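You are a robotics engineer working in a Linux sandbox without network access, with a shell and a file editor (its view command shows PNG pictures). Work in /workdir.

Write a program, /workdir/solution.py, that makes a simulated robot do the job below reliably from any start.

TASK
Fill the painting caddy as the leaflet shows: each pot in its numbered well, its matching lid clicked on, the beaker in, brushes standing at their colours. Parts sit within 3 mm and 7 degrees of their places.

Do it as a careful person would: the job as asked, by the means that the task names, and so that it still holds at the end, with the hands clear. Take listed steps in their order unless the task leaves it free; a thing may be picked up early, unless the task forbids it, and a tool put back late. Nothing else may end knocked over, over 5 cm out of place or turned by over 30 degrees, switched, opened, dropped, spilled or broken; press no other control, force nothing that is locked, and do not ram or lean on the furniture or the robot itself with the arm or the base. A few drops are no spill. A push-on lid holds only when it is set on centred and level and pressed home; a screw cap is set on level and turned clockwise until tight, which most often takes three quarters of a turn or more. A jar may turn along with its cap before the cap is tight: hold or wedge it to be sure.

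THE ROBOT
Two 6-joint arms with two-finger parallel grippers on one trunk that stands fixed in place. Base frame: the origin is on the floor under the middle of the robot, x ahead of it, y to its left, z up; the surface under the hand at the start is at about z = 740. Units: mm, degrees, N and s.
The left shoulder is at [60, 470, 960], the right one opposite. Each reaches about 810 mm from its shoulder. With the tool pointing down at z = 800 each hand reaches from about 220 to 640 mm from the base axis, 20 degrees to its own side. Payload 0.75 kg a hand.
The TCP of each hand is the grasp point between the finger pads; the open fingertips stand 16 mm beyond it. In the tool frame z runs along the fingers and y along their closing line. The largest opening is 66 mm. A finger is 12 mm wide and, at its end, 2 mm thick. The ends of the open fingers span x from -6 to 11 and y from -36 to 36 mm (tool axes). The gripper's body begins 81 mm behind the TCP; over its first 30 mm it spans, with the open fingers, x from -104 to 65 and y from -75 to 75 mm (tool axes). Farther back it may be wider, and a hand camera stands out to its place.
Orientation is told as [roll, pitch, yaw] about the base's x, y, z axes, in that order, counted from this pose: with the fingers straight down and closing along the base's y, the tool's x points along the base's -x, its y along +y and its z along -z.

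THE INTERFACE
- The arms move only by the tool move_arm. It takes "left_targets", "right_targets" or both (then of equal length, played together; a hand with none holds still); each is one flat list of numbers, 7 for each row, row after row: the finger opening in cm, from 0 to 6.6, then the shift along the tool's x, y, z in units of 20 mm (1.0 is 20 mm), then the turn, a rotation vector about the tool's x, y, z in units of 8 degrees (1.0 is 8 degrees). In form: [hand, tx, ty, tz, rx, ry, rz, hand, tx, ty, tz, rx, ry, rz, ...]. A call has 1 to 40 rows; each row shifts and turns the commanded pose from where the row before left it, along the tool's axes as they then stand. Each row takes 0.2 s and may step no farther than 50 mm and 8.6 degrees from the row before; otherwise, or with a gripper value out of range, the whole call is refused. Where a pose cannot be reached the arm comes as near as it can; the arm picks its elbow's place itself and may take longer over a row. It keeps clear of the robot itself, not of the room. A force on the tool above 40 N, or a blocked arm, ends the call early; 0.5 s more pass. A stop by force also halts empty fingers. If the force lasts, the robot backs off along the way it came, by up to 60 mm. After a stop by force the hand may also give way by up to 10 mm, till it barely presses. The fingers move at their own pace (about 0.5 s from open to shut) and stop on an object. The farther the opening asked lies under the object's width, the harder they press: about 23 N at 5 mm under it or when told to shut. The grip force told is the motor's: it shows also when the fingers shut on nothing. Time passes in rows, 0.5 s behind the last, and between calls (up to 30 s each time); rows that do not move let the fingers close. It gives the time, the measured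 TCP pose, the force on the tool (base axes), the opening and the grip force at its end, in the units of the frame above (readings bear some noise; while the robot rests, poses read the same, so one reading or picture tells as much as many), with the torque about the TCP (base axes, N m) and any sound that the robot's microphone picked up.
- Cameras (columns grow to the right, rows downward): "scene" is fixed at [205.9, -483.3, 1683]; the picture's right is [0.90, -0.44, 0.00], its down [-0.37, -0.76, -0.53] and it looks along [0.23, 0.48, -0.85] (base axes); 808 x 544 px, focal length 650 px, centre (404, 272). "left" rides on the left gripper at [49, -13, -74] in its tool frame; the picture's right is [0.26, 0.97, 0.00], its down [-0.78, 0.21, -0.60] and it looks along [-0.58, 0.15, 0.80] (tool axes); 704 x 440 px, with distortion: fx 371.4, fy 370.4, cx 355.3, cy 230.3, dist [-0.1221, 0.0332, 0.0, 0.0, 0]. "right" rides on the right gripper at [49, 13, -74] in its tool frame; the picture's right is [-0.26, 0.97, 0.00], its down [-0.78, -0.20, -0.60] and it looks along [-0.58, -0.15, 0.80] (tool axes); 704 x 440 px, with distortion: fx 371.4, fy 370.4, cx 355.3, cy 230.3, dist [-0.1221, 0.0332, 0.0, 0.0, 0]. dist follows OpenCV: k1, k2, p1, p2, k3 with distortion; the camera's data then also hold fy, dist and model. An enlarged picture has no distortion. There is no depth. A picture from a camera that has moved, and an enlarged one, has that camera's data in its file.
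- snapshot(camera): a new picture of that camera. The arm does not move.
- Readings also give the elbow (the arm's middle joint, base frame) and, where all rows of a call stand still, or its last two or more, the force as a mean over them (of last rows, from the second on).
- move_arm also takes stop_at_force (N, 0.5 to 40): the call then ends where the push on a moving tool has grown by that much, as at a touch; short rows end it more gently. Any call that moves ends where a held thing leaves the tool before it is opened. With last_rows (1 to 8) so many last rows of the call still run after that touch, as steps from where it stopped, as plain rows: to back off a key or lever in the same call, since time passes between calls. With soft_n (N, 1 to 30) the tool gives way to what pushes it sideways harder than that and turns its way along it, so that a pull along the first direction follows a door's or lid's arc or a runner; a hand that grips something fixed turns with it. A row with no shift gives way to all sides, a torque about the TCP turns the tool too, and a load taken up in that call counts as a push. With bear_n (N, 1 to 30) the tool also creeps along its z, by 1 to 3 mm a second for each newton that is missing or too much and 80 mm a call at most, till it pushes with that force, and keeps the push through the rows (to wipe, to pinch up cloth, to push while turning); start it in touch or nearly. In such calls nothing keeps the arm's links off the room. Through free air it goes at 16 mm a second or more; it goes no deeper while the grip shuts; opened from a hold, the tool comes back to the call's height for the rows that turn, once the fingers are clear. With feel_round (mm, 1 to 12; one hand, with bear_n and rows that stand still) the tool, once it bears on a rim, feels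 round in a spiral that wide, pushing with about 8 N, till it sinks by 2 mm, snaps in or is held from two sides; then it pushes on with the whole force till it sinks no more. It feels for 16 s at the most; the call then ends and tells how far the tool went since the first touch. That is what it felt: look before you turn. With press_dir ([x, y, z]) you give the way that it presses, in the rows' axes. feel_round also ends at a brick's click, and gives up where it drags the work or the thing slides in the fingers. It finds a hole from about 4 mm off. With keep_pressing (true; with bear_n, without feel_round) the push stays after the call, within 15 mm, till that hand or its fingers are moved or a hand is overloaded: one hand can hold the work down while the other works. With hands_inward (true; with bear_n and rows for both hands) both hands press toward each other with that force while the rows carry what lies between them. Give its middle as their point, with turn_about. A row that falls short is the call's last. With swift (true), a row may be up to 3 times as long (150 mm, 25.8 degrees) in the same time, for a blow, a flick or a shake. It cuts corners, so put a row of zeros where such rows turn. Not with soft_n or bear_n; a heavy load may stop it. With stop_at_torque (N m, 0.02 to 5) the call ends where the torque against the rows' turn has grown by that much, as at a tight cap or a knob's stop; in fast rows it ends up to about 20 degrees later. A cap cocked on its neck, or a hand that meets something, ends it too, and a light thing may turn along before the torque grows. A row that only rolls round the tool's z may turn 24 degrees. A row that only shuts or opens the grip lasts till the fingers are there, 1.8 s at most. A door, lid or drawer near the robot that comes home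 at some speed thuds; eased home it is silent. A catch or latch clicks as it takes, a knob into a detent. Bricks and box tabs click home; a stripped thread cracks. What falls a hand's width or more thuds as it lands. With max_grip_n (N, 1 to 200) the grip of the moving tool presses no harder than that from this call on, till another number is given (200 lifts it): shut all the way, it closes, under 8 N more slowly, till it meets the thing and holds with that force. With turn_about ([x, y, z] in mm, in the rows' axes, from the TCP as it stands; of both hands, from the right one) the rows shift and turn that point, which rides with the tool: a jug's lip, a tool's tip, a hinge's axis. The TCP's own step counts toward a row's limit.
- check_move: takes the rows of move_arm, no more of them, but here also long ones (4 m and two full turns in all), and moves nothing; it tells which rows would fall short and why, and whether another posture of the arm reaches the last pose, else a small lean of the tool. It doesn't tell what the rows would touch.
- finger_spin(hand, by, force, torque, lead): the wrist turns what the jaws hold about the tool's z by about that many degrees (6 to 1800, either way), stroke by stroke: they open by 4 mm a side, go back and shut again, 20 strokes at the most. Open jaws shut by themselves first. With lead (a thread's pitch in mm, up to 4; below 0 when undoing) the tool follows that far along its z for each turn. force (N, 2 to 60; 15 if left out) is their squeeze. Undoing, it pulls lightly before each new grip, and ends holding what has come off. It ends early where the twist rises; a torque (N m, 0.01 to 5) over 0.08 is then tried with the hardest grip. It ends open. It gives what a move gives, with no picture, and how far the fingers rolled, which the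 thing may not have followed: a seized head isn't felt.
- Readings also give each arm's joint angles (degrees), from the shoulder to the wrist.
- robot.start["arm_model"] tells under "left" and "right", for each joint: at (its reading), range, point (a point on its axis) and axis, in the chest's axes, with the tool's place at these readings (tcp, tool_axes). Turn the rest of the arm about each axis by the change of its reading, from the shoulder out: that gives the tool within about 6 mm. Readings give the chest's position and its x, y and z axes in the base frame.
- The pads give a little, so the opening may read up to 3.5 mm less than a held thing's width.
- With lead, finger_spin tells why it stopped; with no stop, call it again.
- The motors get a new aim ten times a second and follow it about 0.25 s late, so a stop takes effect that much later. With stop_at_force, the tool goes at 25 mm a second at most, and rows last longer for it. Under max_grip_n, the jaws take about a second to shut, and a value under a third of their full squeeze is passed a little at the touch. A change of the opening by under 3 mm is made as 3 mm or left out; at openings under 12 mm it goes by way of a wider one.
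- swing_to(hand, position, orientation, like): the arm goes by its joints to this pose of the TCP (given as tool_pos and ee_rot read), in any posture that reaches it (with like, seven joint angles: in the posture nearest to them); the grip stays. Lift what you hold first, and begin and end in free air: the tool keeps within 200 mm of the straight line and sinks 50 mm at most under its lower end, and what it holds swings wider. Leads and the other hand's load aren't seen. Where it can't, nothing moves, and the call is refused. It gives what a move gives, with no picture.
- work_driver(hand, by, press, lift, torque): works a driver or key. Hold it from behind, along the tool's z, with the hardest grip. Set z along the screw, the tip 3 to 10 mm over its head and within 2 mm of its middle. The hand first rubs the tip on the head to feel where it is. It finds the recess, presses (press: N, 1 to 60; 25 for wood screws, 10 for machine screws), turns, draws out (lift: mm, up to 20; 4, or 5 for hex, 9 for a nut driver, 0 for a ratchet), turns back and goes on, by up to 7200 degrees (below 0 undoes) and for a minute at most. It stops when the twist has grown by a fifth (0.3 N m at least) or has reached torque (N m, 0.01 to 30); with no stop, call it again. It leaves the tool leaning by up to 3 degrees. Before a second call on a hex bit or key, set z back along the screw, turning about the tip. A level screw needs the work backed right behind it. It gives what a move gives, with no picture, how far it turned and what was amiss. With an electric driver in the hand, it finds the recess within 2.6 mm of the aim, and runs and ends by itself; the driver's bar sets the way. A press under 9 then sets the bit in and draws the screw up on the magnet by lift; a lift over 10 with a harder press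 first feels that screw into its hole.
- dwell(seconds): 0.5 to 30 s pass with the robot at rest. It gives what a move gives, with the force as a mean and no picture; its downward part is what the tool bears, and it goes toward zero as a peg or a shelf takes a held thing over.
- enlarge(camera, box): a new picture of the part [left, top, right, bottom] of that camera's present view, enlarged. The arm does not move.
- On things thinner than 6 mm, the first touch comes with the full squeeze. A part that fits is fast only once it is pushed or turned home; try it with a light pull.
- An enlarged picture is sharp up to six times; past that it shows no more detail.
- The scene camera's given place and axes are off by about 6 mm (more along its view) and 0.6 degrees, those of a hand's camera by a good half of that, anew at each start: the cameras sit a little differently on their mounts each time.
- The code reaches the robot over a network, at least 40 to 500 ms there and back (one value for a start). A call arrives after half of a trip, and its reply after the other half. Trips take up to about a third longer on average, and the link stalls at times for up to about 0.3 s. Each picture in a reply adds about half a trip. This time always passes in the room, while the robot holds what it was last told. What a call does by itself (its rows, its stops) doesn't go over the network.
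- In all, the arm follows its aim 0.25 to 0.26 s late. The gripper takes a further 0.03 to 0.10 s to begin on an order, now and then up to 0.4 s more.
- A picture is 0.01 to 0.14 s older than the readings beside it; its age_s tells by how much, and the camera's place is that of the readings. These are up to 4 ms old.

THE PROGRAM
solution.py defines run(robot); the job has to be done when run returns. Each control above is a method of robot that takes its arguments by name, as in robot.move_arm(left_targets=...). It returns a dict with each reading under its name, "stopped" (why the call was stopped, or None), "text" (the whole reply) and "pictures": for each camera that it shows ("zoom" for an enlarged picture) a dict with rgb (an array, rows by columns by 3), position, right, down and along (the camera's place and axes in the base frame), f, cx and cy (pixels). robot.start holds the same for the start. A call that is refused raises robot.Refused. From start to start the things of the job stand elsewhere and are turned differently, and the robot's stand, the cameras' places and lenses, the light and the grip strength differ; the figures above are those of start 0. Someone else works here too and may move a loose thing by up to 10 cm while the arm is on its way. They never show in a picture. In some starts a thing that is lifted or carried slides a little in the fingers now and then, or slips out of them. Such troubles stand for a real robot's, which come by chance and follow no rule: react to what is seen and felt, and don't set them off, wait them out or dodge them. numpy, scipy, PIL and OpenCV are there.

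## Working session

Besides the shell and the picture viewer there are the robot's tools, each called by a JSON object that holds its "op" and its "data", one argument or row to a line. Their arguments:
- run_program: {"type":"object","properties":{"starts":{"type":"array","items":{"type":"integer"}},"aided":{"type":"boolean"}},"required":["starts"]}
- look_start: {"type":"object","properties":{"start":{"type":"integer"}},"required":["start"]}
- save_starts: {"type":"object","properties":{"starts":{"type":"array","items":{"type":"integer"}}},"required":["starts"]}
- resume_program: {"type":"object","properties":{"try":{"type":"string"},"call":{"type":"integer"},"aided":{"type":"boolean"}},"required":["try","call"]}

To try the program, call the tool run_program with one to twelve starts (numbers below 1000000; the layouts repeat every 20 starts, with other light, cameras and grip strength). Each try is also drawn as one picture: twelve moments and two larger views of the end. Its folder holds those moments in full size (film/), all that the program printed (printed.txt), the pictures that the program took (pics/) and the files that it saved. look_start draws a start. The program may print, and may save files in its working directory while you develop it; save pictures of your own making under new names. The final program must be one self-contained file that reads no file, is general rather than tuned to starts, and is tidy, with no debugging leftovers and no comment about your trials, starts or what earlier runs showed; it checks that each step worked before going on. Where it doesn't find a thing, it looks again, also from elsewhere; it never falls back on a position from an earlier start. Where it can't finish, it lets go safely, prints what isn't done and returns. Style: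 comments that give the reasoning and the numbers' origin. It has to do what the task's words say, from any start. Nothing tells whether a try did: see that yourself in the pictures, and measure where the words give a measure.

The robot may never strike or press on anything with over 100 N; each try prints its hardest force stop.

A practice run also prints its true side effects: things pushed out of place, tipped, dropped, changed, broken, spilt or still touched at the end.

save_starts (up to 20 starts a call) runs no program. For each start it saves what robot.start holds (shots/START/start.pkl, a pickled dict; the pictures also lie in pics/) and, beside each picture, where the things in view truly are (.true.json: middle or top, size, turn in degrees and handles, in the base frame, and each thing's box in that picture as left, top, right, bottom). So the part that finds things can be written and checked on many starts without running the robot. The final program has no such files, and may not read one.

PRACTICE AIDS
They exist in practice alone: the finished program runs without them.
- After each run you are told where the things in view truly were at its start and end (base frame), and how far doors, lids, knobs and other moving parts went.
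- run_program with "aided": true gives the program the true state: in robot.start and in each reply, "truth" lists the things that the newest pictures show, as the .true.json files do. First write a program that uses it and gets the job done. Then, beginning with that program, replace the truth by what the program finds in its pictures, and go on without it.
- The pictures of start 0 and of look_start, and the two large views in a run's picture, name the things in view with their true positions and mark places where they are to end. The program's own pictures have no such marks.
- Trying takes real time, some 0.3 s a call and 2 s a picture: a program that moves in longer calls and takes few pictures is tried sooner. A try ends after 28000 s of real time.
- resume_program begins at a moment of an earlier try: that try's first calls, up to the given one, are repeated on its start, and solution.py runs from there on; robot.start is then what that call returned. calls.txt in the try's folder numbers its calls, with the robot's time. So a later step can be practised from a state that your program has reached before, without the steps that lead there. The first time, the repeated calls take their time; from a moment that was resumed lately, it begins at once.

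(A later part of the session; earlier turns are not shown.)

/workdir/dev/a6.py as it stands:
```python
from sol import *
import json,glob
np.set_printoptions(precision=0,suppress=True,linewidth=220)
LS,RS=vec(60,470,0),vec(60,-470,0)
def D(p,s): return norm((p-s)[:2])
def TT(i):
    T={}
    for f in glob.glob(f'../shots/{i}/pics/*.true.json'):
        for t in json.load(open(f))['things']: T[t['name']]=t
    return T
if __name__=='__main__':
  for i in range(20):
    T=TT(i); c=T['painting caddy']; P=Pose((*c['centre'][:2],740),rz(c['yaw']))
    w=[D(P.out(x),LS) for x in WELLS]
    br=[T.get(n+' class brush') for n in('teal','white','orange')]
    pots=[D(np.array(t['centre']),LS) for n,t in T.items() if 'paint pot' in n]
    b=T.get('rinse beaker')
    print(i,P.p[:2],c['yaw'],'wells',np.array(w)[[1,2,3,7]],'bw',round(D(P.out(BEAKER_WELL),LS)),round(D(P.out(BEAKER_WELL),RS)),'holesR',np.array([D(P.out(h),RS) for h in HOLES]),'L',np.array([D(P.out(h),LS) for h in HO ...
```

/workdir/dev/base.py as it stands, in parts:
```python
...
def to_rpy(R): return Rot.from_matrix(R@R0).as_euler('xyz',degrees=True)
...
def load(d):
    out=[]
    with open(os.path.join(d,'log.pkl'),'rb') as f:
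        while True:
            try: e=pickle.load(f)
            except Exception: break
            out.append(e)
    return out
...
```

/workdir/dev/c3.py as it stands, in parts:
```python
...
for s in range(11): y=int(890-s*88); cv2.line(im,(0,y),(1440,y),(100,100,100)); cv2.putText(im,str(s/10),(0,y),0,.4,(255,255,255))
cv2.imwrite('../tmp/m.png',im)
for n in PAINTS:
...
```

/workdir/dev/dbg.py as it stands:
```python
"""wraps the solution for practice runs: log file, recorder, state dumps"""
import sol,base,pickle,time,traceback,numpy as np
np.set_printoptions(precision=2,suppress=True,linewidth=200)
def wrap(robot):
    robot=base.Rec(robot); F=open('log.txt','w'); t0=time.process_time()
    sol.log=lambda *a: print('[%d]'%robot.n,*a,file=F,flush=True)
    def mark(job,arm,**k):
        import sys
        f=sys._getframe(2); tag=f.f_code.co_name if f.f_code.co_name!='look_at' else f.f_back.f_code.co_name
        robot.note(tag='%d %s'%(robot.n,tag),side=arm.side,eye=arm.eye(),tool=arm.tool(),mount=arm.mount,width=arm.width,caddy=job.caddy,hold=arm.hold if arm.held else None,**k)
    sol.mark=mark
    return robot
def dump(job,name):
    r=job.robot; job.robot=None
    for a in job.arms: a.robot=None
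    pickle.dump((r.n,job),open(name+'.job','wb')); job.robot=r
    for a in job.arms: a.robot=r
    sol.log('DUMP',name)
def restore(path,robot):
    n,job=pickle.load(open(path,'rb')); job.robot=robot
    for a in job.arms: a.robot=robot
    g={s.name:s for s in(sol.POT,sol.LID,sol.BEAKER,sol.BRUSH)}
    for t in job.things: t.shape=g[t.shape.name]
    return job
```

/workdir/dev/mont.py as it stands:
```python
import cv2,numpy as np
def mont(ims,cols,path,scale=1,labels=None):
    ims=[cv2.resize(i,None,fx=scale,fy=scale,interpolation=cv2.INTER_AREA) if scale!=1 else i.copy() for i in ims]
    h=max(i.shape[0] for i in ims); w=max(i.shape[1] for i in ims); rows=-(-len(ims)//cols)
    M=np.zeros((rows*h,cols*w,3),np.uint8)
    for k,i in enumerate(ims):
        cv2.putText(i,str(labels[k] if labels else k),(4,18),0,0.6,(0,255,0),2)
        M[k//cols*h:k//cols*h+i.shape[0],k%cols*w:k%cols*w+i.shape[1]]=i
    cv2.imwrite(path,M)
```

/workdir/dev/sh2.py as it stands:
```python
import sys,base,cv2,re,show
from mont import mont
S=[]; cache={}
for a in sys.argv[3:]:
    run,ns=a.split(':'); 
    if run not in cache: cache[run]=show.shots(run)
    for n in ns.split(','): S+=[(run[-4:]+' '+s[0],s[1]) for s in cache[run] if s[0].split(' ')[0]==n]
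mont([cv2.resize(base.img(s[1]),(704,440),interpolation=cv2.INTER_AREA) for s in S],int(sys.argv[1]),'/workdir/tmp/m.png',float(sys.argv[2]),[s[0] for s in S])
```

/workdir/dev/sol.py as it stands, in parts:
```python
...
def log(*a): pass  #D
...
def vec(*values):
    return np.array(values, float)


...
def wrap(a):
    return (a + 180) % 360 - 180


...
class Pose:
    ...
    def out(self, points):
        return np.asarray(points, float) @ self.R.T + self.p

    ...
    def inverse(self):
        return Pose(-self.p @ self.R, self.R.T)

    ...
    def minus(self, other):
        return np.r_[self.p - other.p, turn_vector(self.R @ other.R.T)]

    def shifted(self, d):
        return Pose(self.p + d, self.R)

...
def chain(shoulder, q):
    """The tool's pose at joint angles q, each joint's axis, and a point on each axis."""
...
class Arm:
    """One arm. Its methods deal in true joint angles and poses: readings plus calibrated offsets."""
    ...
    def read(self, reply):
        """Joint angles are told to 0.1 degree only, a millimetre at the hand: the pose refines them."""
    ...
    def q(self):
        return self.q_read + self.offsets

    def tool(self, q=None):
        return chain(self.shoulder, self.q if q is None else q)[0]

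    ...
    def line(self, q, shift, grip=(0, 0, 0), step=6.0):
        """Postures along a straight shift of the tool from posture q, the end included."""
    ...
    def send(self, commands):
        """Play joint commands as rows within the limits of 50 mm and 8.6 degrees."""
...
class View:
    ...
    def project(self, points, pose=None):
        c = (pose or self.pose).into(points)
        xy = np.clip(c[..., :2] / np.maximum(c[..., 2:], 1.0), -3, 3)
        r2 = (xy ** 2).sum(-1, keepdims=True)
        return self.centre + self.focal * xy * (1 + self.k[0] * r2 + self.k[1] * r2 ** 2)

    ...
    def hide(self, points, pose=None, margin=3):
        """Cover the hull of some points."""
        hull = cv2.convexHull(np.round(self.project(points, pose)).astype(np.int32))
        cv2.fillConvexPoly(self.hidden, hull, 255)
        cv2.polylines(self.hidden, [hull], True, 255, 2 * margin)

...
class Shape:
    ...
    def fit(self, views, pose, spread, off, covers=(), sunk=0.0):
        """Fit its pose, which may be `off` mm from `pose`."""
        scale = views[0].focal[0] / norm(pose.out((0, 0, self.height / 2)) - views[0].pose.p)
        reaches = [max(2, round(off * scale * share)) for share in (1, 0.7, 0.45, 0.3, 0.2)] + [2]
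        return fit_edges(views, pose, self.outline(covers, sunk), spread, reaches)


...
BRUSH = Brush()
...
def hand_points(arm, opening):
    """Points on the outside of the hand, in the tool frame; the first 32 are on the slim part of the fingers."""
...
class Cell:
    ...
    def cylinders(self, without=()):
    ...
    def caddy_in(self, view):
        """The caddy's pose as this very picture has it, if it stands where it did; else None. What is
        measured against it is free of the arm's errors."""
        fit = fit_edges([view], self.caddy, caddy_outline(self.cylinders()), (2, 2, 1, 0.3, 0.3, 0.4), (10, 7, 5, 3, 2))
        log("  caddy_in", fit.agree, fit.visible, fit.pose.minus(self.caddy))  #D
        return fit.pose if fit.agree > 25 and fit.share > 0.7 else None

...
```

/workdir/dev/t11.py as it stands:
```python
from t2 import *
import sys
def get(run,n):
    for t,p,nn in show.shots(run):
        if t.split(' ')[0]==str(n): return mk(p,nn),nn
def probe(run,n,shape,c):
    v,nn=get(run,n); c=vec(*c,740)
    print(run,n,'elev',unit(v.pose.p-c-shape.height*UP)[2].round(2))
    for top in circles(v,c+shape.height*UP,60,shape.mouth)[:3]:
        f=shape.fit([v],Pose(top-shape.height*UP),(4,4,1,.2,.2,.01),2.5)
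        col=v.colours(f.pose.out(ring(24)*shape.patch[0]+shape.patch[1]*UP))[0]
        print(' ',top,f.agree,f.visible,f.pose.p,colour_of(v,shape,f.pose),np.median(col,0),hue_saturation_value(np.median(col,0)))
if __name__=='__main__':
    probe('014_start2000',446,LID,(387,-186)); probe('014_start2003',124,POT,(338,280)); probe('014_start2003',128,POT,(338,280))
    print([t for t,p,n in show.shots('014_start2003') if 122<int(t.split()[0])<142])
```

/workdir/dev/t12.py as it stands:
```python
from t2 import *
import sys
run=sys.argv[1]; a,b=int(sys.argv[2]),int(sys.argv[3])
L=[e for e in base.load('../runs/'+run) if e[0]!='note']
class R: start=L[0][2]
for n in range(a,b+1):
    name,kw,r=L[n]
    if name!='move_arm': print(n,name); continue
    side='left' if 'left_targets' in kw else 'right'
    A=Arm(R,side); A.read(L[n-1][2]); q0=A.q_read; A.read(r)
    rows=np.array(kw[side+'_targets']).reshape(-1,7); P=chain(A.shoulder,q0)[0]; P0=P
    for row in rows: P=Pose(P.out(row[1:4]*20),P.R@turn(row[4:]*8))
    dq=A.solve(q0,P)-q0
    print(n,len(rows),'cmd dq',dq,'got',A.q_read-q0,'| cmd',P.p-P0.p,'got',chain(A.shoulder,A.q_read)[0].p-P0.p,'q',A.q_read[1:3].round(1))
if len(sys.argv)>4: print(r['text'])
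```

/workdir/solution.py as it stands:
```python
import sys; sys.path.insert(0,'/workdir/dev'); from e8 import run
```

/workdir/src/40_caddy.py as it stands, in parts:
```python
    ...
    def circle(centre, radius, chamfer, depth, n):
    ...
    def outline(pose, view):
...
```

```bash
cd /workdir/dev; sed -i "s/A.read(L\[n-1\]\[2\])/A.read(next(L[k][2] for k in range(n-1,-1,-1) if side+'_joint angles' in L[k][2]))/" t12.py; python3 t12.py 014_start2001 338 365 1
```

```text
338 6 cmd dq [-0.08  1.44  2.8   0.2  -3.81 -0.41] got [-0.14  1.64  1.37  0.49 -3.71 -0.35] | cmd [ -1.03   0.45 -29.92] got [  2.81  -2.3  -23.61] q [65.4 29.4]
339 1 cmd dq [-0.1  -1.36  0.51 -0.    0.01  0.  ] got [-0.07 -0.16  0.65 -0.    0.15 -0.03] | cmd [ 0.37 -1.8  12.2 ] got [-2.51  0.99 -2.2 ] q [65.3 30.1]
340 1 cmd dq [-0.03  1.49 -0.81 -0.   -0.05 -0.  ] got [-0.01  0.61 -0.74 -0.41  0.15  0.06] | cmd [ -0.75   0.25 -11.73] got [-0.31 -1.58 -2.5 ] q [65.9 29.3]
341 1 cmd dq [ 0.67 -1.31  0.5   0.02  0.08  0.  ] got [ 0.02 -0.02  0.1   0.25  0.01  0.02] | cmd [ 5.58  5.17 11.57] got [ 0.4   1.09 -0.4 ] q [65.9 29.4]
342 1 cmd dq [-0.   -0.24  0.28  0.    0.01  0.  ] got [-0.01 -0.04  0.05  0.05  0.06 -0.01] | cmd [-0.36  0.3   1.02] got [-0.17  0.27  0.09] q [65.8 29.5]
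343 5 cmd dq [ 0.06  1.63  1.75 -0.33 -1.82  0.34] got [ 0.1  -0.45  1.48 -0.4  -2.42  0.12] | cmd [ -4.66   3.21 -27.23] got [ 2.67 -2.48 -1.9 ] q [65.4 30.9]
344 5 cmd dq [ 0.   -2.52 -1.59  0.18  2.04 -0.  ] got [ 0.03 -0.61 -0.01  0.23  1.87  0.06] | cmd [ 4.43 -2.72 36.38] got [-2.89  3.8   5.4 ] q [64.8 30.9]
345 2 cmd dq [ 0.06 -1.4  -1.28 -0.19  2.69  0.06] got [ 0.02 -2.1  -0.    0.    2.    0.04] | cmd [-0.58  0.63 21.24] got [-1.1  1.3 21.9] q [62.7 30.9]
346 snapshot
347 6 cmd dq [-0.63  3.11  1.52 -0.07 -3.26 -0.32] got [ 0.14  2.2  -0.46 -0.18 -1.97  0.07] | cmd [ -6.89  -3.81 -41.15] got [  3.02  -1.21 -20.2 ] q [64.8 30.5]
348 1 cmd dq [-0.2   0.31  0.12 -0.   -0.02 -0.  ] got [-0.14 -0.1   0.65 -0.03 -0.64 -0.07] | cmd [-2.34 -0.95 -4.22] got [-1.14 -1.28 -2.3 ] q [64.8 31.1]
349 1 cmd dq [-0.05  0.    0.31  0.    0.   -0.  ] got [-0.02  0.07  0.5  -0.19 -0.2  -0.03] | cmd [-1.27  0.38 -1.88] got [-1.68  0.29 -3.7 ] q [64.8 31.6]
350 1 cmd dq [ 0.69 -1.46  0.07  0.01  0.01 -0.  ] got [-0.02  0.36 -0.77  0.17  1.13 -0.02] | cmd [ 7.46  3.91 15.88] got [-1.11  1.41 -0.3 ] q [65.2 30.8]
351 1 cmd dq [ 0.    1.5  -1.34  0.   -0.05 -0.  ] got [-0.01  0.13 -0.6  -0.01 -0.17 -0.06] | cmd [ 1.   -0.81 -8.75] got [ 1.92 -1.72  2.19] q [65.3 30.2]
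352 5 cmd dq [-0.03  0.33  2.23  0.18 -1.72 -0.05] got [ 0.01 -0.21  1.56  0.11 -1.45 -0.13] | cmd [ -2.99   2.72 -15.65] got [-0.31  0.71 -5.8 ] q [65.1 31.8]
353 6 cmd dq [ 0.   -2.05 -2.12 -0.17  2.44  0.25] got [ 0.01  0.42 -1.79 -0.07  2.12  0.01] | cmd [ 3.52 -3.45 33.75] got [-1.01  0.8   4.3 ] q [65.5 30. ]
354 2 cmd dq [ 0.08 -1.   -2.07 -0.02  3.07  0.08] got [-0.03 -1.98 -0.33  0.05  2.26  0.01] | cmd [ 0.43  0.77 21.21] got [-1.22  0.91 22.3 ] q [63.6 29.7]
355 snapshot
356 6 cmd dq [-0.08  2.71  2.13  0.03 -3.7  -0.02] got [ 0.02  1.66  0.03 -0.18 -2.75 -0.01] | cmd [ -2.86   1.15 -40.05] got [  3.72  -3.62 -16.61] q [65.2 29.7]
357 1 cmd dq [ 0.03  0.2   0.28 -0.   -0.02 -0.  ] got [ 0.01  0.28  0.25  0.25 -0.3   0.01] | cmd [-1.01  1.24 -3.95] got [ 0.11  1.19 -4.39] q [65.5 30. ]
358 1 cmd dq [-0.6  -1.31  0.36 -0.01  0.03  0.  ] got [-0.02 -0.49  1.82 -0.14 -0.84 -0.05] | cmd [-2.77 -6.41 12.52] got [-2.81  1.32 -4.81] q [65.  31.8]
359 1 cmd dq [-0.   -0.34 -0.18  0.   -0.   -0.  ] got [-0.11 -0.28  0.01 -0.    0.02  0.04] | cmd [ 1.28 -1.03  4.9 ] got [-0.31 -1.4   3.  ] q [64.7 31.8]
360 1 cmd dq [ 0.54 -0.06 -0.23  0.03 -0.01 -0.  ] got [ 0.01  0.23 -0.51 -0.05  0.35 -0.03] | cmd [4.67 4.11 2.03] got [ 0.1  -0.2   0.21] q [65.  31.3]
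361 1 cmd dq [ 0.13 -0.04 -0.22  0.01  0.   -0.  ] got [ 0.   -0.   -0.1   0.05  0.    0.04] | cmd [1.67 0.49 1.83] got [ 0.4  -0.11  0.6 ] q [65.  31.2]
362 1 cmd dq [ 0.11 -0.04 -0.13  0.01  0.   -0.  ] got [ 0.07  0.1  -0.29 -0.01  0.23  0.09] | cmd [1.25 0.56 1.23] got [0.5  0.51 0.4 ] q [65.1 30.9]
363 1 cmd dq [ 0.04  0.   -0.16  0.    0.   -0.  ] got [ 0.1   0.2  -1.28  0.02  0.62  0.1 ] | cmd [ 0.8  -0.01  0.96] got [ 2.61 -0.51  5.  ] q [65.3 29.6]
364 1 cmd dq [-0.64  1.34  0.37 -0.03 -0.11  0.  ] got [ 0.    0.07 -0.12  0.1   0.01 -0.01] | cmd [ -8.27  -2.66 -17.14] got [ 0.4   0.11 -0.1 ] q [65.3 29.5]
365 6 cmd dq [-0.07  0.43  1.79  0.05 -1.68 -0.2 ] got [ 0.   -0.37  2.23 -0.03 -2.71  0.01] | cmd [ -2.36   1.04 -14.19] got [ 1.01 -1.01 -7.1 ] q [65.  31.7]
clock: 484.6
left_tool_pos: [564.0, 68.6, 804.1]
left_ee_rot: [2.6, -14.2, -43.3]
left_wrist_force: [3.5, -1.3, 5.3]
left_moment: [0.09, 0.14, 0.05]
left_grip_width: 30.4
left_grip_force: 32.8
left_joint angles: [39.0, 65.0, 0.0, 31.7, -1.7, 69.0, -3.6]
left_elbow: [291.0, 283.0, 1032.9]
right_tool_pos: [334.1, -431.6, 958.8]
right_ee_rot: [-3.1, -10.9, 12.5]
right_wrist_force: [0.0, 0.6, -0.2]
right_moment: [0.01, 0.01, 0.03]
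right_grip_width: 66.0
right_grip_force: 0.0
right_joint angles: [9.8, -19.0, 0.0, 130.2, -3.0, 57.9, -1.2]
right_elbow: [19.0, -476.9, 1263.0]
left joints allow a turn about the tool's z of: [170.0, -170.0]
chest position: [0.0, -0.0, 960.2]
chest axes: [[1.0, 0.0, 0.0001], [0.0, 1.0, 0.0], [-0.0001, 0.0, 1.0]]
```

```bash
cd /workdir/dev; cat > st1.py <<'E'
import re,sys,glob,numpy as np
rows=[]
for f in sorted(sum([glob.glob('../runs/%s*/log.txt'%a) for a in sys.argv[1:]],[])):
    cur=None; last=0
    for l in open(f):
        m=re.match(r'\[(\d+)\]',l)
        if not m: continue
        n=int(m.group(1)); V=[np.array(x.split(),float) for x in re.findall(r'\[([-\d\. e]+)\]',l)[1:]]
        if ' fetch ' in l: cur=(' '.join(l.split()[2:4]),V[1])
        if 'caddy_in' in l or ' brush [' in l: last=n
        if '  ready' in l: ready=V[0]; tries=n-last-1; first=True
        if 'pushed' in l and 'pushed 1.5' not in l and cur and first:
            first=False; rows.append((cur[1][2],f.split('/')[2][-4:],cur[0],cur[1][1],cur[1][3],tries,ready,V[0]))
for r in sorted(rows,key=lambda r:r[0]): print('%5.1f %s %-12s sh%5.1f roll%6.1f n%d %s %s'%(*r[:6],r[6].round(1),r[7].round(1)),'BAD' if r[7][2]>(4.5 if 'lid' in r[2] else 3.5) else '')
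E
python3 st1.py 014 | cut -c1-100
```

```text
 32.4 2001 black pot    sh 65.8 roll   0.0 n4 [-0.2  0.1  1. ] [ 3.5 -3.2  7.4] BAD
 32.4 2001 black pot    sh 65.8 roll   0.0 n4 [-0.3  0.4 -0.1] [0.1 0.4 4.3] BAD
 32.4 2001 black pot    sh 65.8 roll   0.0 n8 [-2.4  0.5 -4.1] [ 3.9 -1.8  7.1] BAD
 32.4 2001 black pot    sh 65.8 roll   0.0 n8 [ 0.5 -0.3 -0.2] [ 2.  -2.3  7.4] BAD
 32.4 2001 black pot    sh 65.8 roll   0.0 n3 [ 0.4 -0.1  0.7] [ 2.1 -4.1  7.8] BAD
 32.4 2001 black pot    sh 65.8 roll   0.0 n8 [0.  0.9 0.2] [-0.4  1.3 -0.1] 
 32.8 2000 red pot      sh 65.4 roll   0.0 n8 [ 0.8 -0.1 -1.7] [0.2 0.  1.1] 
 33.4 2002 red pot      sh 65.5 roll   0.0 n6 [-0.1  0.6 -0.6] [-0.1 -0.  -0.4] 
 33.6 2002 yellow pot   sh 64.9 roll   0.0 n0 [0.4 0.1 0.7] [-1.4  0.3 -5. ] 
 33.9 2001 orange pot   sh 65.7 roll   0.0 n8 [ 1.8 -0.5 -0. ] [ 1.9 -0.3  5.1] BAD
 33.9 2001 orange pot   sh 65.7 roll   0.0 n3 [ 0.4 -0.1  0.6] [ 2.4 -1.6  9. ] BAD
 33.9 2001 orange pot   sh 65.7 roll   0.0 n8 [ 1.1 -0.6 -0.5] [-0.9  0.2 -0.2] 
 34.2 2001 yellow pot   sh 65.1 roll   0.0 n6 [-0.  -0.  -0.5] [ 3.7 -1.2  6.6] BAD
 34.2 2001 yellow pot   sh 65.1 roll   0.0 n8 [-2.2  0.6 -3.5] [-1.4  0.9  0.4] 
 35.5 2001 red pot      sh 65.7 roll   0.0 n8 [1.3 0.3 0.8] [0.5 0.2 1.5] 
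 36.5 2000 pink pot     sh 64.6 roll   0.0 n8 [ 1.7 -2.2  3.4] [ 1.  -0.1  4.6] BAD
 36.5 2000 pink pot     sh 64.6 roll   0.0 n8 [0.6 0.  4. ] [ 0.7  0.2 -0. ] 
 36.8 2001 green pot    sh 63.3 roll   6.7 n7 [-0.2  0.2 -0.8] [-0.4  0.6 -1.6] 
 37.1 2002 orange pot   sh 63.4 roll   5.0 n2 [ 0.1 -0.1 -0. ] [-0.4 -0.7 -2.6] 
 37.6 2001 purple pot   sh 62.9 roll  12.1 n4 [-0.4 -0.2 -0.6] [-0.3 -0.4 -0.4] 
 38.0 2002 yellow lid   sh 61.8 roll  -4.2 n8 [1.2 1.  1.9] [-0.3 -0.2  1.5] 
 38.3 2002 orange lid   sh 61.8 roll   0.0 n0 [-0.1  0.1 -0. ] [ 0.  -0.   0.9] 
 38.6 2000 red lid      sh 61.7 roll   0.0 n8 [-0.2  0.4 -2.4] [ 0.9 -0.2  0.8] 
 39.2 2002 red lid      sh 61.8 roll   0.0 n8 [-1.3  0.5 -1.5] [ 1.1 -0.4  1.4] 
 39.2 2001 pink pot     sh 65.7 roll -17.5 n5 [ 0.  -0.2  0.9] [0.4 0.2 0.8] 
 39.2 2002 pink pot     sh 63.6 roll  -9.4 n5 [-0.5  0.   0.7] [-0.6  0.3 -1.4] 
 39.5 2001 orange lid   sh 62.1 roll   0.0 n8 [ 2.4 -1.5  1.5] [-0.4  0.5  1.1] 
 39.8 2001 yellow lid   sh 61.5 roll   0.0 n4 [ 0.6 -0.1  0. ] [0.7 0.3 0.8] 
 40.0 2000 orange pot   sh 61.7 roll   9.4 n8 [ 0.3 -0.2 -1. ] [-0.4 -0.5 -1.6] 
 40.7 2001 red lid      sh 62.4 roll   0.0 n3 [ 0.1  0.1 -0.2] [-0.1  0.   0.4] 
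 41.2 2000 black pot    sh 61.1 roll  -6.8 n8 [ 0.1 -0.5 -1.6] [ 0.8 -0.5 -0.9] 
 41.5 2000 pink lid     sh 61.4 roll   0.0 n0 [-0.2  0.3 -1.1] [ 0.2 -0.   0.8] 
 41.5 2002 pink lid     sh 61.4 roll   0.0 n3 [0.1 0.2 0.9] [ 0.6 -0.2  1.5] 
 41.8 2003 red pot      sh 60.8 roll  -3.6 n4 [-0.2 -0.2  0.2] [-0.3  0.1  0.4] 
 43.1 2001 pink lid     sh 62.8 roll   0.0 n8 [-0.5 -0.7 -0.3] [ 0.8 -0.6  1.1] 
 43.1 2002 black pot    sh 60.1 roll   9.5 n2 [-0.1 -0.6 -0.3] [-0.1  0.  -0.3] 
 47.5 2000 orange lid   sh 56.9 roll   0.0 n3 [-0.2 -0.3 -0.2] [-0.2  0.4  1.3] 
 49.5 2002 black lid    sh 55.9 roll  -3.7 n3 [ 0.1  0.3 -0.3] [ 0.3 -0.2  0.8] 
 51.1 2000 green pot    sh 56.1 roll  12.0 n1 [-0.5  0.   0.6] [ 0.1  0.5 -0.8] 
 52.1 2002 purple pot   sh 55.6 roll  12.5 n1 [-0.5  0.1  0.7] [-0.2 -0.3 -1.2] 
 52.7 2003 yellow pot   sh 55.3 roll  12.5 n1 [ 0.2 -0.1  0.9] [-0.5 -0.2  0.2] 
 52.9 2001 blue pot     sh 55.2 roll  -3.8 n6 [-0.4 -0.1 -0.6] [-0.6  0.2 -0.7] 
 57.8 2002 green pot    sh 52.7 roll   7.4 n7 [ 0.4 -0.1  1. ] [ 0.3 -0.2 -0.2] 
 59.1 2003 orange pot   sh 52.1 roll  -3.9 n8 [ 0.9 -1.4  0.2] [-0.5  0.2 -1.8] 
 59.5 2002 green lid    sh 50.8 roll  -3.9 n1 [0.2 0.  1.3] [ 0.4 -0.4  1.3] 
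 60.0 2000 yellow lid   sh 50.5 roll   0.0 n7 [-0.2 -0.  -0.7] [ 0.3 -0.2  1.2] 
 60.4 2000 yellow pot   sh 51.5 roll   0.0 n2 [-0.1 -0.6  0.2] [-0.8  0.2 -0.9] 
 61.5 2002 blue pot     sh 50.9 roll  10.3 n1 [-0.4  0.5 -0.4] [-0.3  0.3 -2.1] 
 68.5 2002 teal brush   sh 51.3 roll  -0.0 n1 [-0.4 -0.2  0.4] [ 1.1 -0.1  0.9] 
 69.6 2002 purple lid   sh 45.6 roll  -4.1 n0 [ 0.3 -0.4 -0.1] [-0.4  0.2  0.9] 
 70.2 2000 blue pot     sh 46.5 roll  10.8 n8 [-1.3  1.  -0.1] [ 0.8 -0.1  0.2] 
 70.9 2002 white beaker sh 45.8 roll   0.0 n2 [ 0.6 -0.2  0.7] [-1.1  0.8 -2.1] 
 71.3 2002 blue lid     sh 45.1 roll  -6.0 n7 [-0.1 -0.5  0.2] [0.2 0.3 1.2] 
 75.5 2000 purple pot   sh 43.7 roll  13.4 n3 [0.2 0.2 0.2] [-0.3 -0.1 -1. ] 
 77.9 2002 white brush  sh 46.6 roll   0.0 n0 [0.  0.5 0.7] [-0.5 -1.4 -2.6] 
 83.3 2000 purple lid   sh 38.5 roll   0.0 n0 [ 0.1 -0.3  0.6] [-0.2  0.5  0.8] 
 86.2 2002 orange brush sh 42.6 roll  -0.0 n8 [-0.1  0.3 -1.8] [ 3.5  1.9 11.7] BAD
```

```bash
cd /workdir/dev; cat > e9.py <<'E'
import dbg,sol,base,pickle,numpy as np
from sol import *
def run(robot):
    robot=dbg.wrap(robot); A=Arm(robot,'left'); out=[]
    def absolute(q):
        P=chain(A.shoulder,q)[0]
        r=robot.swing_to(hand='left',position=[float(x) for x in P.p],orientation=[float(x) for x in base.to_rpy(P.R)]); A.read(r); A.command=q.copy(); return r
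    for e,s in((32,56),(60,42)):
        q0=vec(-39,s,e,0,66,0); r=absolute(q0); sol.log('abs',A.q_read-q0)
        if e==32: sol.log(robot.check_move(left_targets=[6.6,0,0,0,0,0,0])['text'])
        for name,d,n in(('elbow',vec(0,0,.3,0,0,0),7),('shoulder',vec(0,.3,0,0,0,0),6),('radial',vec(0,-.3,.6,0,-.3,0),6)):
            absolute(q0)
            for way in [1]*n+[-1]*2*n+[1]*n:
                A.send([A.command+way*d]); out.append((e,name,A.command-q0,A.q_read-q0))
        absolute(q0)
        for way in(1,-1,-1,1):
            A.send([A.command+way*vec(0,-1.5,3,0,-1.5,0)]); out.append((e,'jump',A.command-q0,A.q_read-q0))
            for k in range(2): A.read(robot.dwell(seconds=1)); out.append((e,'jump',A.command-q0,A.q_read-q0))
    pickle.dump(out,open('out.pkl','wb'))
E
cd ..; echo "import sys; sys.path.insert(0,'/workdir/dev'); from e9 import run" > solution.py
```

```text
(no output)
```

{"op": "run_program", "data": {
  "starts": [2001]
}}

```text
start 2001: the program ran to its end; ended at 163 s after 187 calls; force stops 0; side effects: none; picture: runs/015_start2001/film.png
truly, at the start (base frame, mm): painting caddy middle [587.0, 88.0, 764.0], turned -86.0 degrees; yellow paint pot middle [554.0, 396.0, 758.0], turned -89.0 degrees; orange paint pot middle [365.0, 422.0, 758.0], turned -115.0 degrees; red paint pot middle [458.0, 456.0, 758.0], turned -52.0 degrees; pink paint pot middle [381.0, 273.0, 758.0], turned -144.0 degrees; purple paint pot middle [599.0, 535.0, 758.0], turned -114.0 degrees; blue paint pot middle [588.0, 468.0, 758.0], turned -71.0 degrees; green paint pot middle [460.0, 366.0, 758.0], turned -136.0 degrees; black paint pot middle [508.0, 296.0, 758.0], turned -63.0 degrees; rinse beaker middle [618.0, 315.0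, 775.0], turned -103.0 degrees; teal class brush middle [655.0, -314.0, 756.0], turned -120.0 degrees; white class brush middle [633.0, -352.0, 756.0], turned -120.0 degrees; orange class brush middle [678.0, -275.0, 756.0], turned -120.0 degrees; yellow pot lid middle [527.0, -227.0, 745.0], turned -91.0 degrees; orange pot lid middle [666.0, -120.0, 745.0], turned -81.0 degrees; red pot lid middle [443.0, -59.0, 745.0], turned -115.0 degrees
truly, at the end (base frame, mm): painting caddy middle [587.0, 88.0, 764.0], turned -86.0 degrees; yellow paint pot middle [554.0, 396.0, 758.0], turned -89.0 degrees; orange paint pot middle [365.0, 422.0, 758.0], turned -115.0 degrees; red paint pot middle [458.0, 456.0, 758.0], turned -52.0 degrees; pink paint pot middle [381.0, 273.0, 758.0], turned -144.0 degrees; purple paint pot middle [599.0, 535.0, 758.0], turned -114.0 degrees; blue paint pot middle [588.0, 468.0, 758.0], turned -71.0 degrees; green paint pot middle [460.0, 366.0, 758.0], turned -136.0 degrees; black paint pot middle [508.0, 296.0, 758.0], turned -63.0 degrees; rinse beaker middle [618.0, 315.0, 775.0], turned -103.0 degrees; teal class brush middle [655.0, -314.0, 756.0], turned -120.0 degrees; white class brush middle [633.0, -352.0, 756.0], turned -120.0 degrees; orange class brush middle [678.0, -275.0, 756.0], turned -120.0 degrees; yellow pot lid middle [527.0, -227.0, 745.0], turned -91.0 degrees; orange pot lid middle [666.0, -120.0, 745.0], turned -81.0 degrees; red pot lid middle [443.0, -59.0, 745.0], turned -115.0 degrees
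```

```bash
cd /workdir/dev; cat ../runs/015_start2001/log.txt; cat > pl.py <<'E'
import numpy as np,cv2
def panel(series,title,w=460,h=300):
    im=np.full((h,w,3),255,np.uint8); m=max(max(abs(np.array(s)).max() for s,_,_ in series),0.5)*1.1; n=max(len(s) for s,_,_ in series)
    for g in np.arange(-int(m),int(m)+1): y=int(h/2-g/m*h/2); cv2.line(im,(0,y),(w,y),(215,215,215) if g else (120,120,120))
    for s,c,t in series:
        pts=np.array([(10+i*(w-20)/max(n-1,1),h/2-v/m*h/2) for i,v in enumerate(s)],np.int32); cv2.polylines(im,[pts],False,c,t,cv2.LINE_AA)
    cv2.putText(im,title,(5,15),0,.5,(0,0,0)); cv2.rectangle(im,(0,0),(w-1,h-1),(0,0,0)); return im
def grid(P,cols):
    while len(P)%cols: P.append(P[0]*0)
    cv2.imwrite('/workdir/tmp/m.png',np.vstack([np.hstack(P[i:i+cols]) for i in range(0,len(P),cols)]))
E
python3 - <<'E'
import pickle,numpy as np
from pl import *
O=pickle.load(open('../runs/015_start2001/out.pkl','rb')); P=[]
for e in(32,60):
  for name in('elbow','shoulder','radial','jump'):
    C=np.array([o[2] for o in O if o[:2]==(e,name)]); Q=np.array([o[3] for o in O if o[:2]==(e,name)])
    P.append(panel([(X[:,j],c,t) for j,c in((1,(0,0,255)),(2,(255,0,0)),(4,(0,160,0))) for X,t in((C,1),(Q,2))],f'{e} {name} red=shoulder blue=elbow',360,340))
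grid(P,4)
E
```

```text
[1] abs [-0.26  0.53  0.5   0.    0.22 -0.22]
[2] every row is in reach
[95] abs [ 0.04  2.34 -0.18 -0.    0.04 -0.03]
```

View /workdir/tmp/m.png

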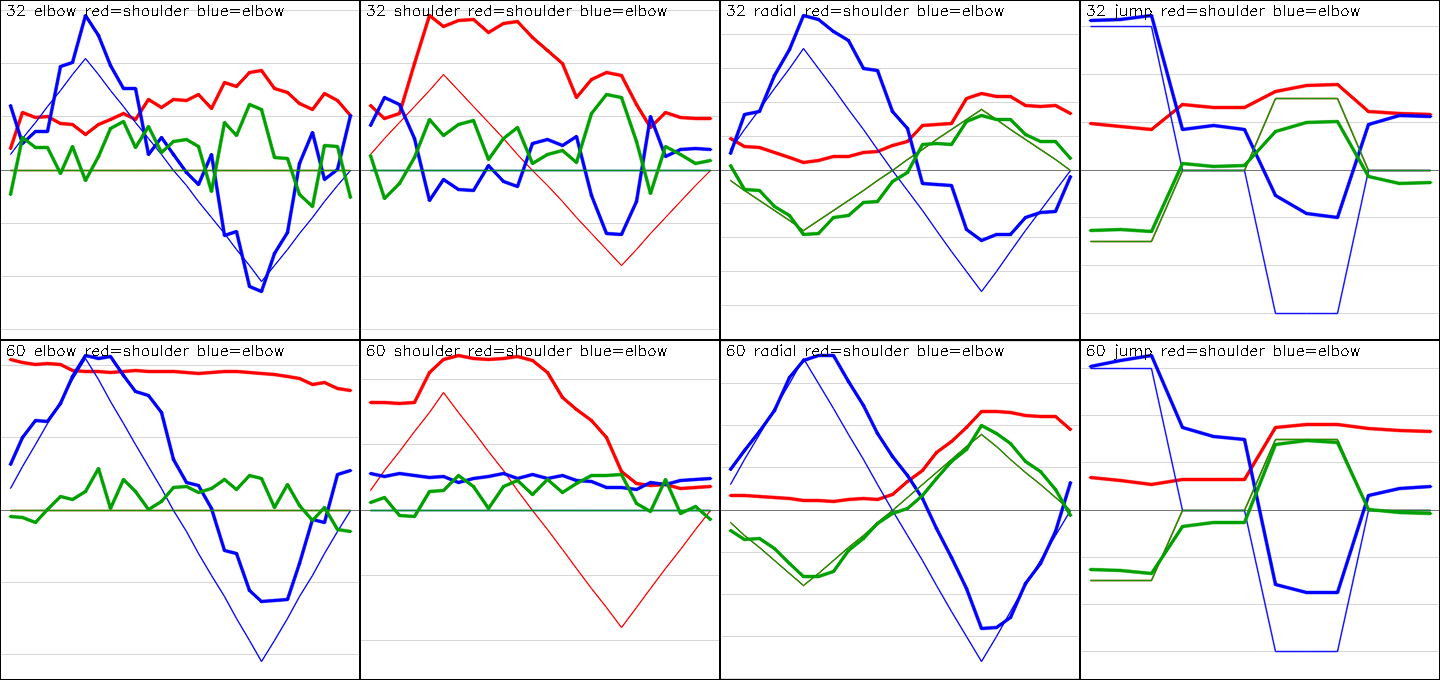

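```bash
cd /workdir/dev; grep -h -E " brush \[|hold|pushed" ../runs/014_start2002/log.txt | tail -19 | head -14 | cut -c1-110; python3 sh2.py 2 1 014_start2002:588,591,593,607
```

```text
[532]   pushed 1 [ 1.08 -0.1   0.93] [ 0.6 -1.7  4.1] 11.4 False
[533]   pushed 3 [-0.22 -2.36 -2.97] [-2.4 -3.9  6.4] 11.4 False
[544]   seen white brush [ 401.74 -349.51  758.13] 87 99 194 [0.51 0.37 1.5 ]
[554]   hold 35 48 -3 -16 [-0.79 -0.62  2.42 -0.26  0.23 -0.  ] 11.6
[559]   brush [137, 141, 122, 140] 147 [-0.18 -2.37 -3.6  -0.17  0.17 -0.  ]
[561]   pushed 1 [-0.49 -1.39 -2.64] [1.1 0.9 3.3] 11.6 False
[562]   pushed 3 [ 0.13 -1.96 -2.81] [-8.6 -7.3  6.2] 11.6 False
[573]   seen orange brush [ 418.45 -263.    757.95] 103 112 294 
[575]   seen orange brush [ 416.78 -261.78  756.16] 106 112 227 [-1.67  1.22 -1.79]
[588]   hold 44 50 0 0 [ 0.97  0.49  0.77 -0.12  0.23  0.  ] 11.6
[593]   brush [55, 73, 85, 70] 168 [-4.57  4.17  6.31  0.39 -0.13 -0.  ]
[603]   pushed 1 [ 3.48  1.92 11.66] [-3.  -2.8 14.4] 11.6 False
[607]   hold 16 47 -3 -16 [-0.17 -0.13  1.07  1.08 -0.22  0.  ] 11.6
[611]   hold 15 44 -3 -16 [ 0.25  0.26  0.17 -0.04 -0.72 -0.  ] 11.6
```

View /workdir/tmp/m.png

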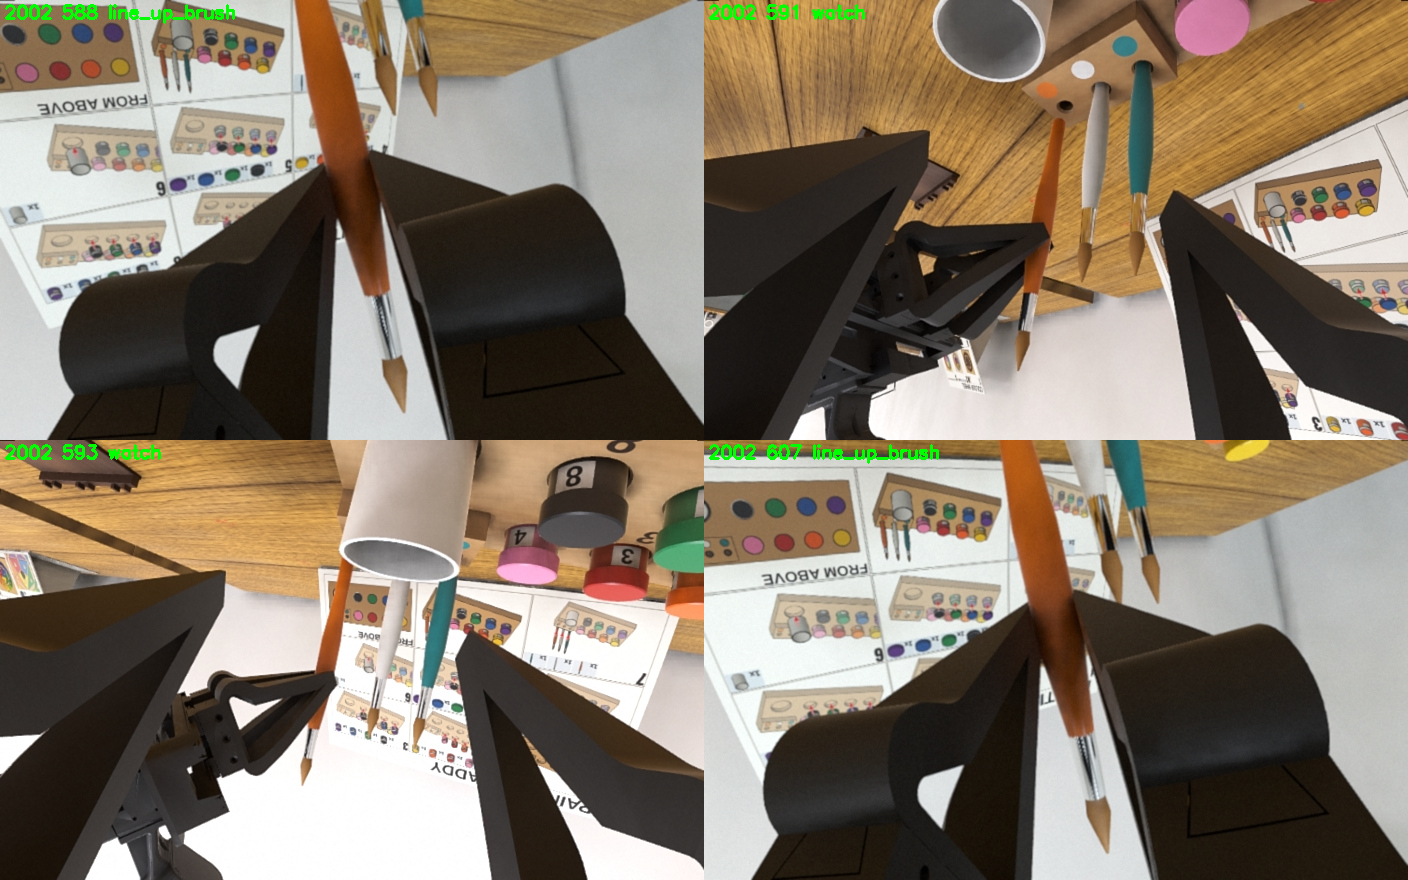

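```bash
cd /workdir/dev; cat > t13.py <<'E'
from t11 import *
import dbg,sys
def replay(run,job,calls):
    J=dbg.restore(f'../runs/{run}/{job}.job',None)
    L=[e for e in base.load('../runs/'+run) if e[0]!='note']
    v0,n0=get(run,calls[0]); A=J.right
    f=BRUSH.fit([v0],n0['tool']*n0['hold'],(3,3,3,3,3,.01),2.5); hold=n0['tool'].inverse()*f.pose
    A.read(L[calls[0]+1][2]); exp=A.tool()*hold; V=[]
    for c in calls[1:]:
        v,n=get(run,c); hand=A.tool().out(hand_points(A,A.width)); v.hide(hand[:48],margin=5); v.hide(hand[48:],margin=5)
        cad=J.caddy_in(v); v.pose=J.caddy*cad.inverse()*v.pose; V.append(v)
    return J,V,exp
def draw(v,poses,cov):
    im=cv2.resize(v.rgb[...,::-1].astype(np.uint8),None,fx=3,fy=3,interpolation=cv2.INTER_CUBIC); 
    hid=cv2.resize(v.hidden,None,fx=3,fy=3,interpolation=0)>0; im[hid]=im[hid]//2+np.uint8([0,0,60])
    for P,c in poses:
        for p in v.project(BRUSH.outline(cov)(P,v)[0]): cv2.circle(im,tuple(np.round(p*3+1).astype(int)),2,c,-1)
    c=(v.project(poses[0][0].out((0,0,70))[None])[0]*3).astype(int); im=cv2.copyMakeBorder(im,450,450,450,450,0)
    return im[c[1]:c[1]+900,c[0]+200:c[0]+700]
if __name__=='__main__':
    J,V,exp=replay('014_start2002','white_brush',(588,591,593)); cov=J.cylinders()
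    for vs in(V,V[:1],V[1:]):
        F=[BRUSH.fit(vs,exp.shifted(vec(x,y,z)),(3,3,3,2,2,.01),2.5,cov) for x in(-5,0,5) for y in(-5,0,5) for z in(-4,0,4)]
        F.sort(key=lambda f:-f.agree)
        for f in F[:3]: print(len(vs),f.agree,f.visible,f.pose.minus(exp))
        if len(vs)==2: best=F[0]
    cv2.imwrite('../tmp/m.png',np.hstack([draw(v,[(exp,(255,0,0)),(best.pose,(0,255,0))],cov) for v in V]))
E
python3 t13.py
```

```text
2 129 144 [ 0.53 -8.1  -3.26 -0.33 -0.18 -0.  ]
2 125 146 [ 0.55 -8.22  0.76 -0.39 -0.19  0.  ]
2 123 143 [ 0.4  -7.93 -3.36 -0.2  -0.08 -0.  ]
1 83 88 [-0.93 -4.79 -1.99 -0.73 -0.41  0.  ]
1 83 88 [-0.19 -6.24 -3.4   0.79  0.23  0.  ]
1 77 90 [-3.5   0.69  3.17  1.46  0.57  0.  ]
1 57 64 [-2.86 -6.51  4.15  0.24  0.97  0.  ]
1 56 59 [-2.4  -6.81  1.96  0.33  1.27  0.  ]
1 56 58 [ 1.01 -8.63  0.77  0.2   1.17  0.  ]
```

View /workdir/tmp/m.png

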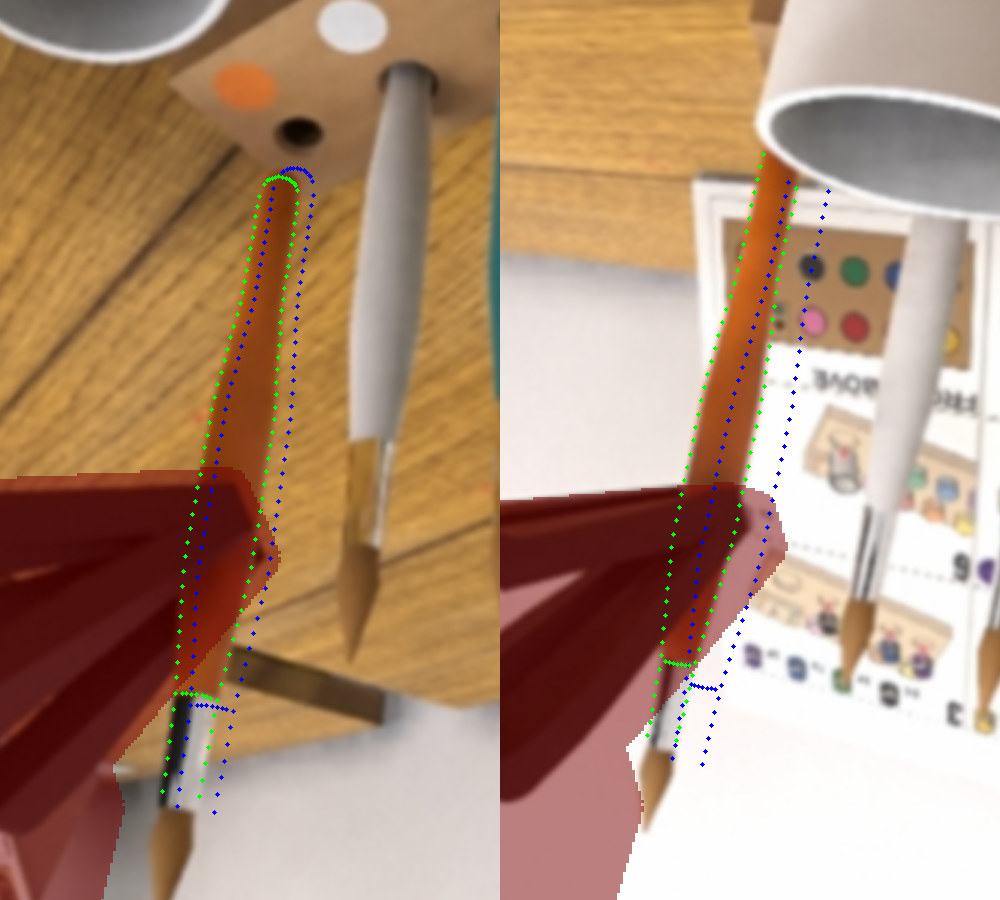

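```bash
cd /workdir/dev; cat p1.py | head -40
```

```text
from a6 import *
import pickle,sys,time
class R: start=pickle.load(open('/workdir/shots/0/start.pkl','rb'))
def lean(arm,q): return round(angle_between(arm.tool(q).axis,-UP))
for i in map(int,sys.argv[1:]) if sys.argv[1:] else range(20):
    T=TT(i); c=T['painting caddy']; J=Job(R); J.caddy=J.caddy_home=Pose((*c['centre'][:2],740),rz(c['yaw'])); t0=time.time()
    for t in J.things:
        n={'pot':t.colour+' paint pot','lid':t.colour+' pot lid','beaker':'rinse beaker','brush':t.colour+' class brush'}[t.shape.name]
        if n in T:
            b=T[n]; t.pose=lying(np.array(b['centre'])-80*rz(b['yaw']+90)[:,0],b['yaw']+90) if t.shape is BRUSH else Pose((*b['centre'][:2],740))
    J.rack=[(Pose(b.pose.p,rz(bearing(b.pose.axis))),vec(10,-24,0),vec(135,24,3)) for b in J.brushes if b.pose]
    out=[]; o=J.overreach(J.caddy)
    def relay(t,keep=()):
        g,spot=J.plan_relay(t,keep); t.pose=Pose(spot); out.append('[%s>%s%d]'%(str(t),g.arm.side[0],lean(g.arm,g.here)))
    J.relay=relay
    if o>=7:
        path=J.plan_tow(J.caddy); J.clear_way(path); out.append('tow %d %s %d->%d'%(len(path)*4,path[-1].minus(J.caddy)[[0,1,5]],o,J.overreach(path[-1]))); J.caddy=path[-1]
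    for t in J.things:
        if t.pose:
          try:
            if t.shape is BRUSH:
                room=J.room([t],rack=False); g=J.plan_brush(t,t.pose,room)
                if not g:
                    g=J.plan_brush_relay(t,room); s='r%d/'%lean(g.arm,g.here)
                    tool=J.right.tool(g.there); t.pose=tool*(J.right.tool(g.here).inverse()*t.pose); g=J.plan_brush(t,t.pose,room)
                else: s=''
                out.append(s+'%d(%d,%d)'%(lean(g.arm,g.there),g.there[3],g.there[4]))
            else:
                g=J.plan(J.left,t,J.caddy.out(t.place),SPARE[t.shape]); s=''
                if not g:
                    g,spot=J.plan_relay(t); s='%s%d/'%(g.arm.side[0],lean(g.arm,g.here)); t.pose=Pose(spot); g=J.plan(J.left,t,J.caddy.out(t.place),SPARE[t.shape])
                out.append(s+str(lean(g.arm,g.there))+''.join('(%d,%d)'%(q[3],q[4]) for q in (g.here,g.there) if abs(q[3])>45))
          except Exception as e: out.append('FAIL(%s %r)'%(t,e))
        else: out.append('-')
        t.placed=True
    print(i,*out,'%.0fs'%(time.time()-t0))
```

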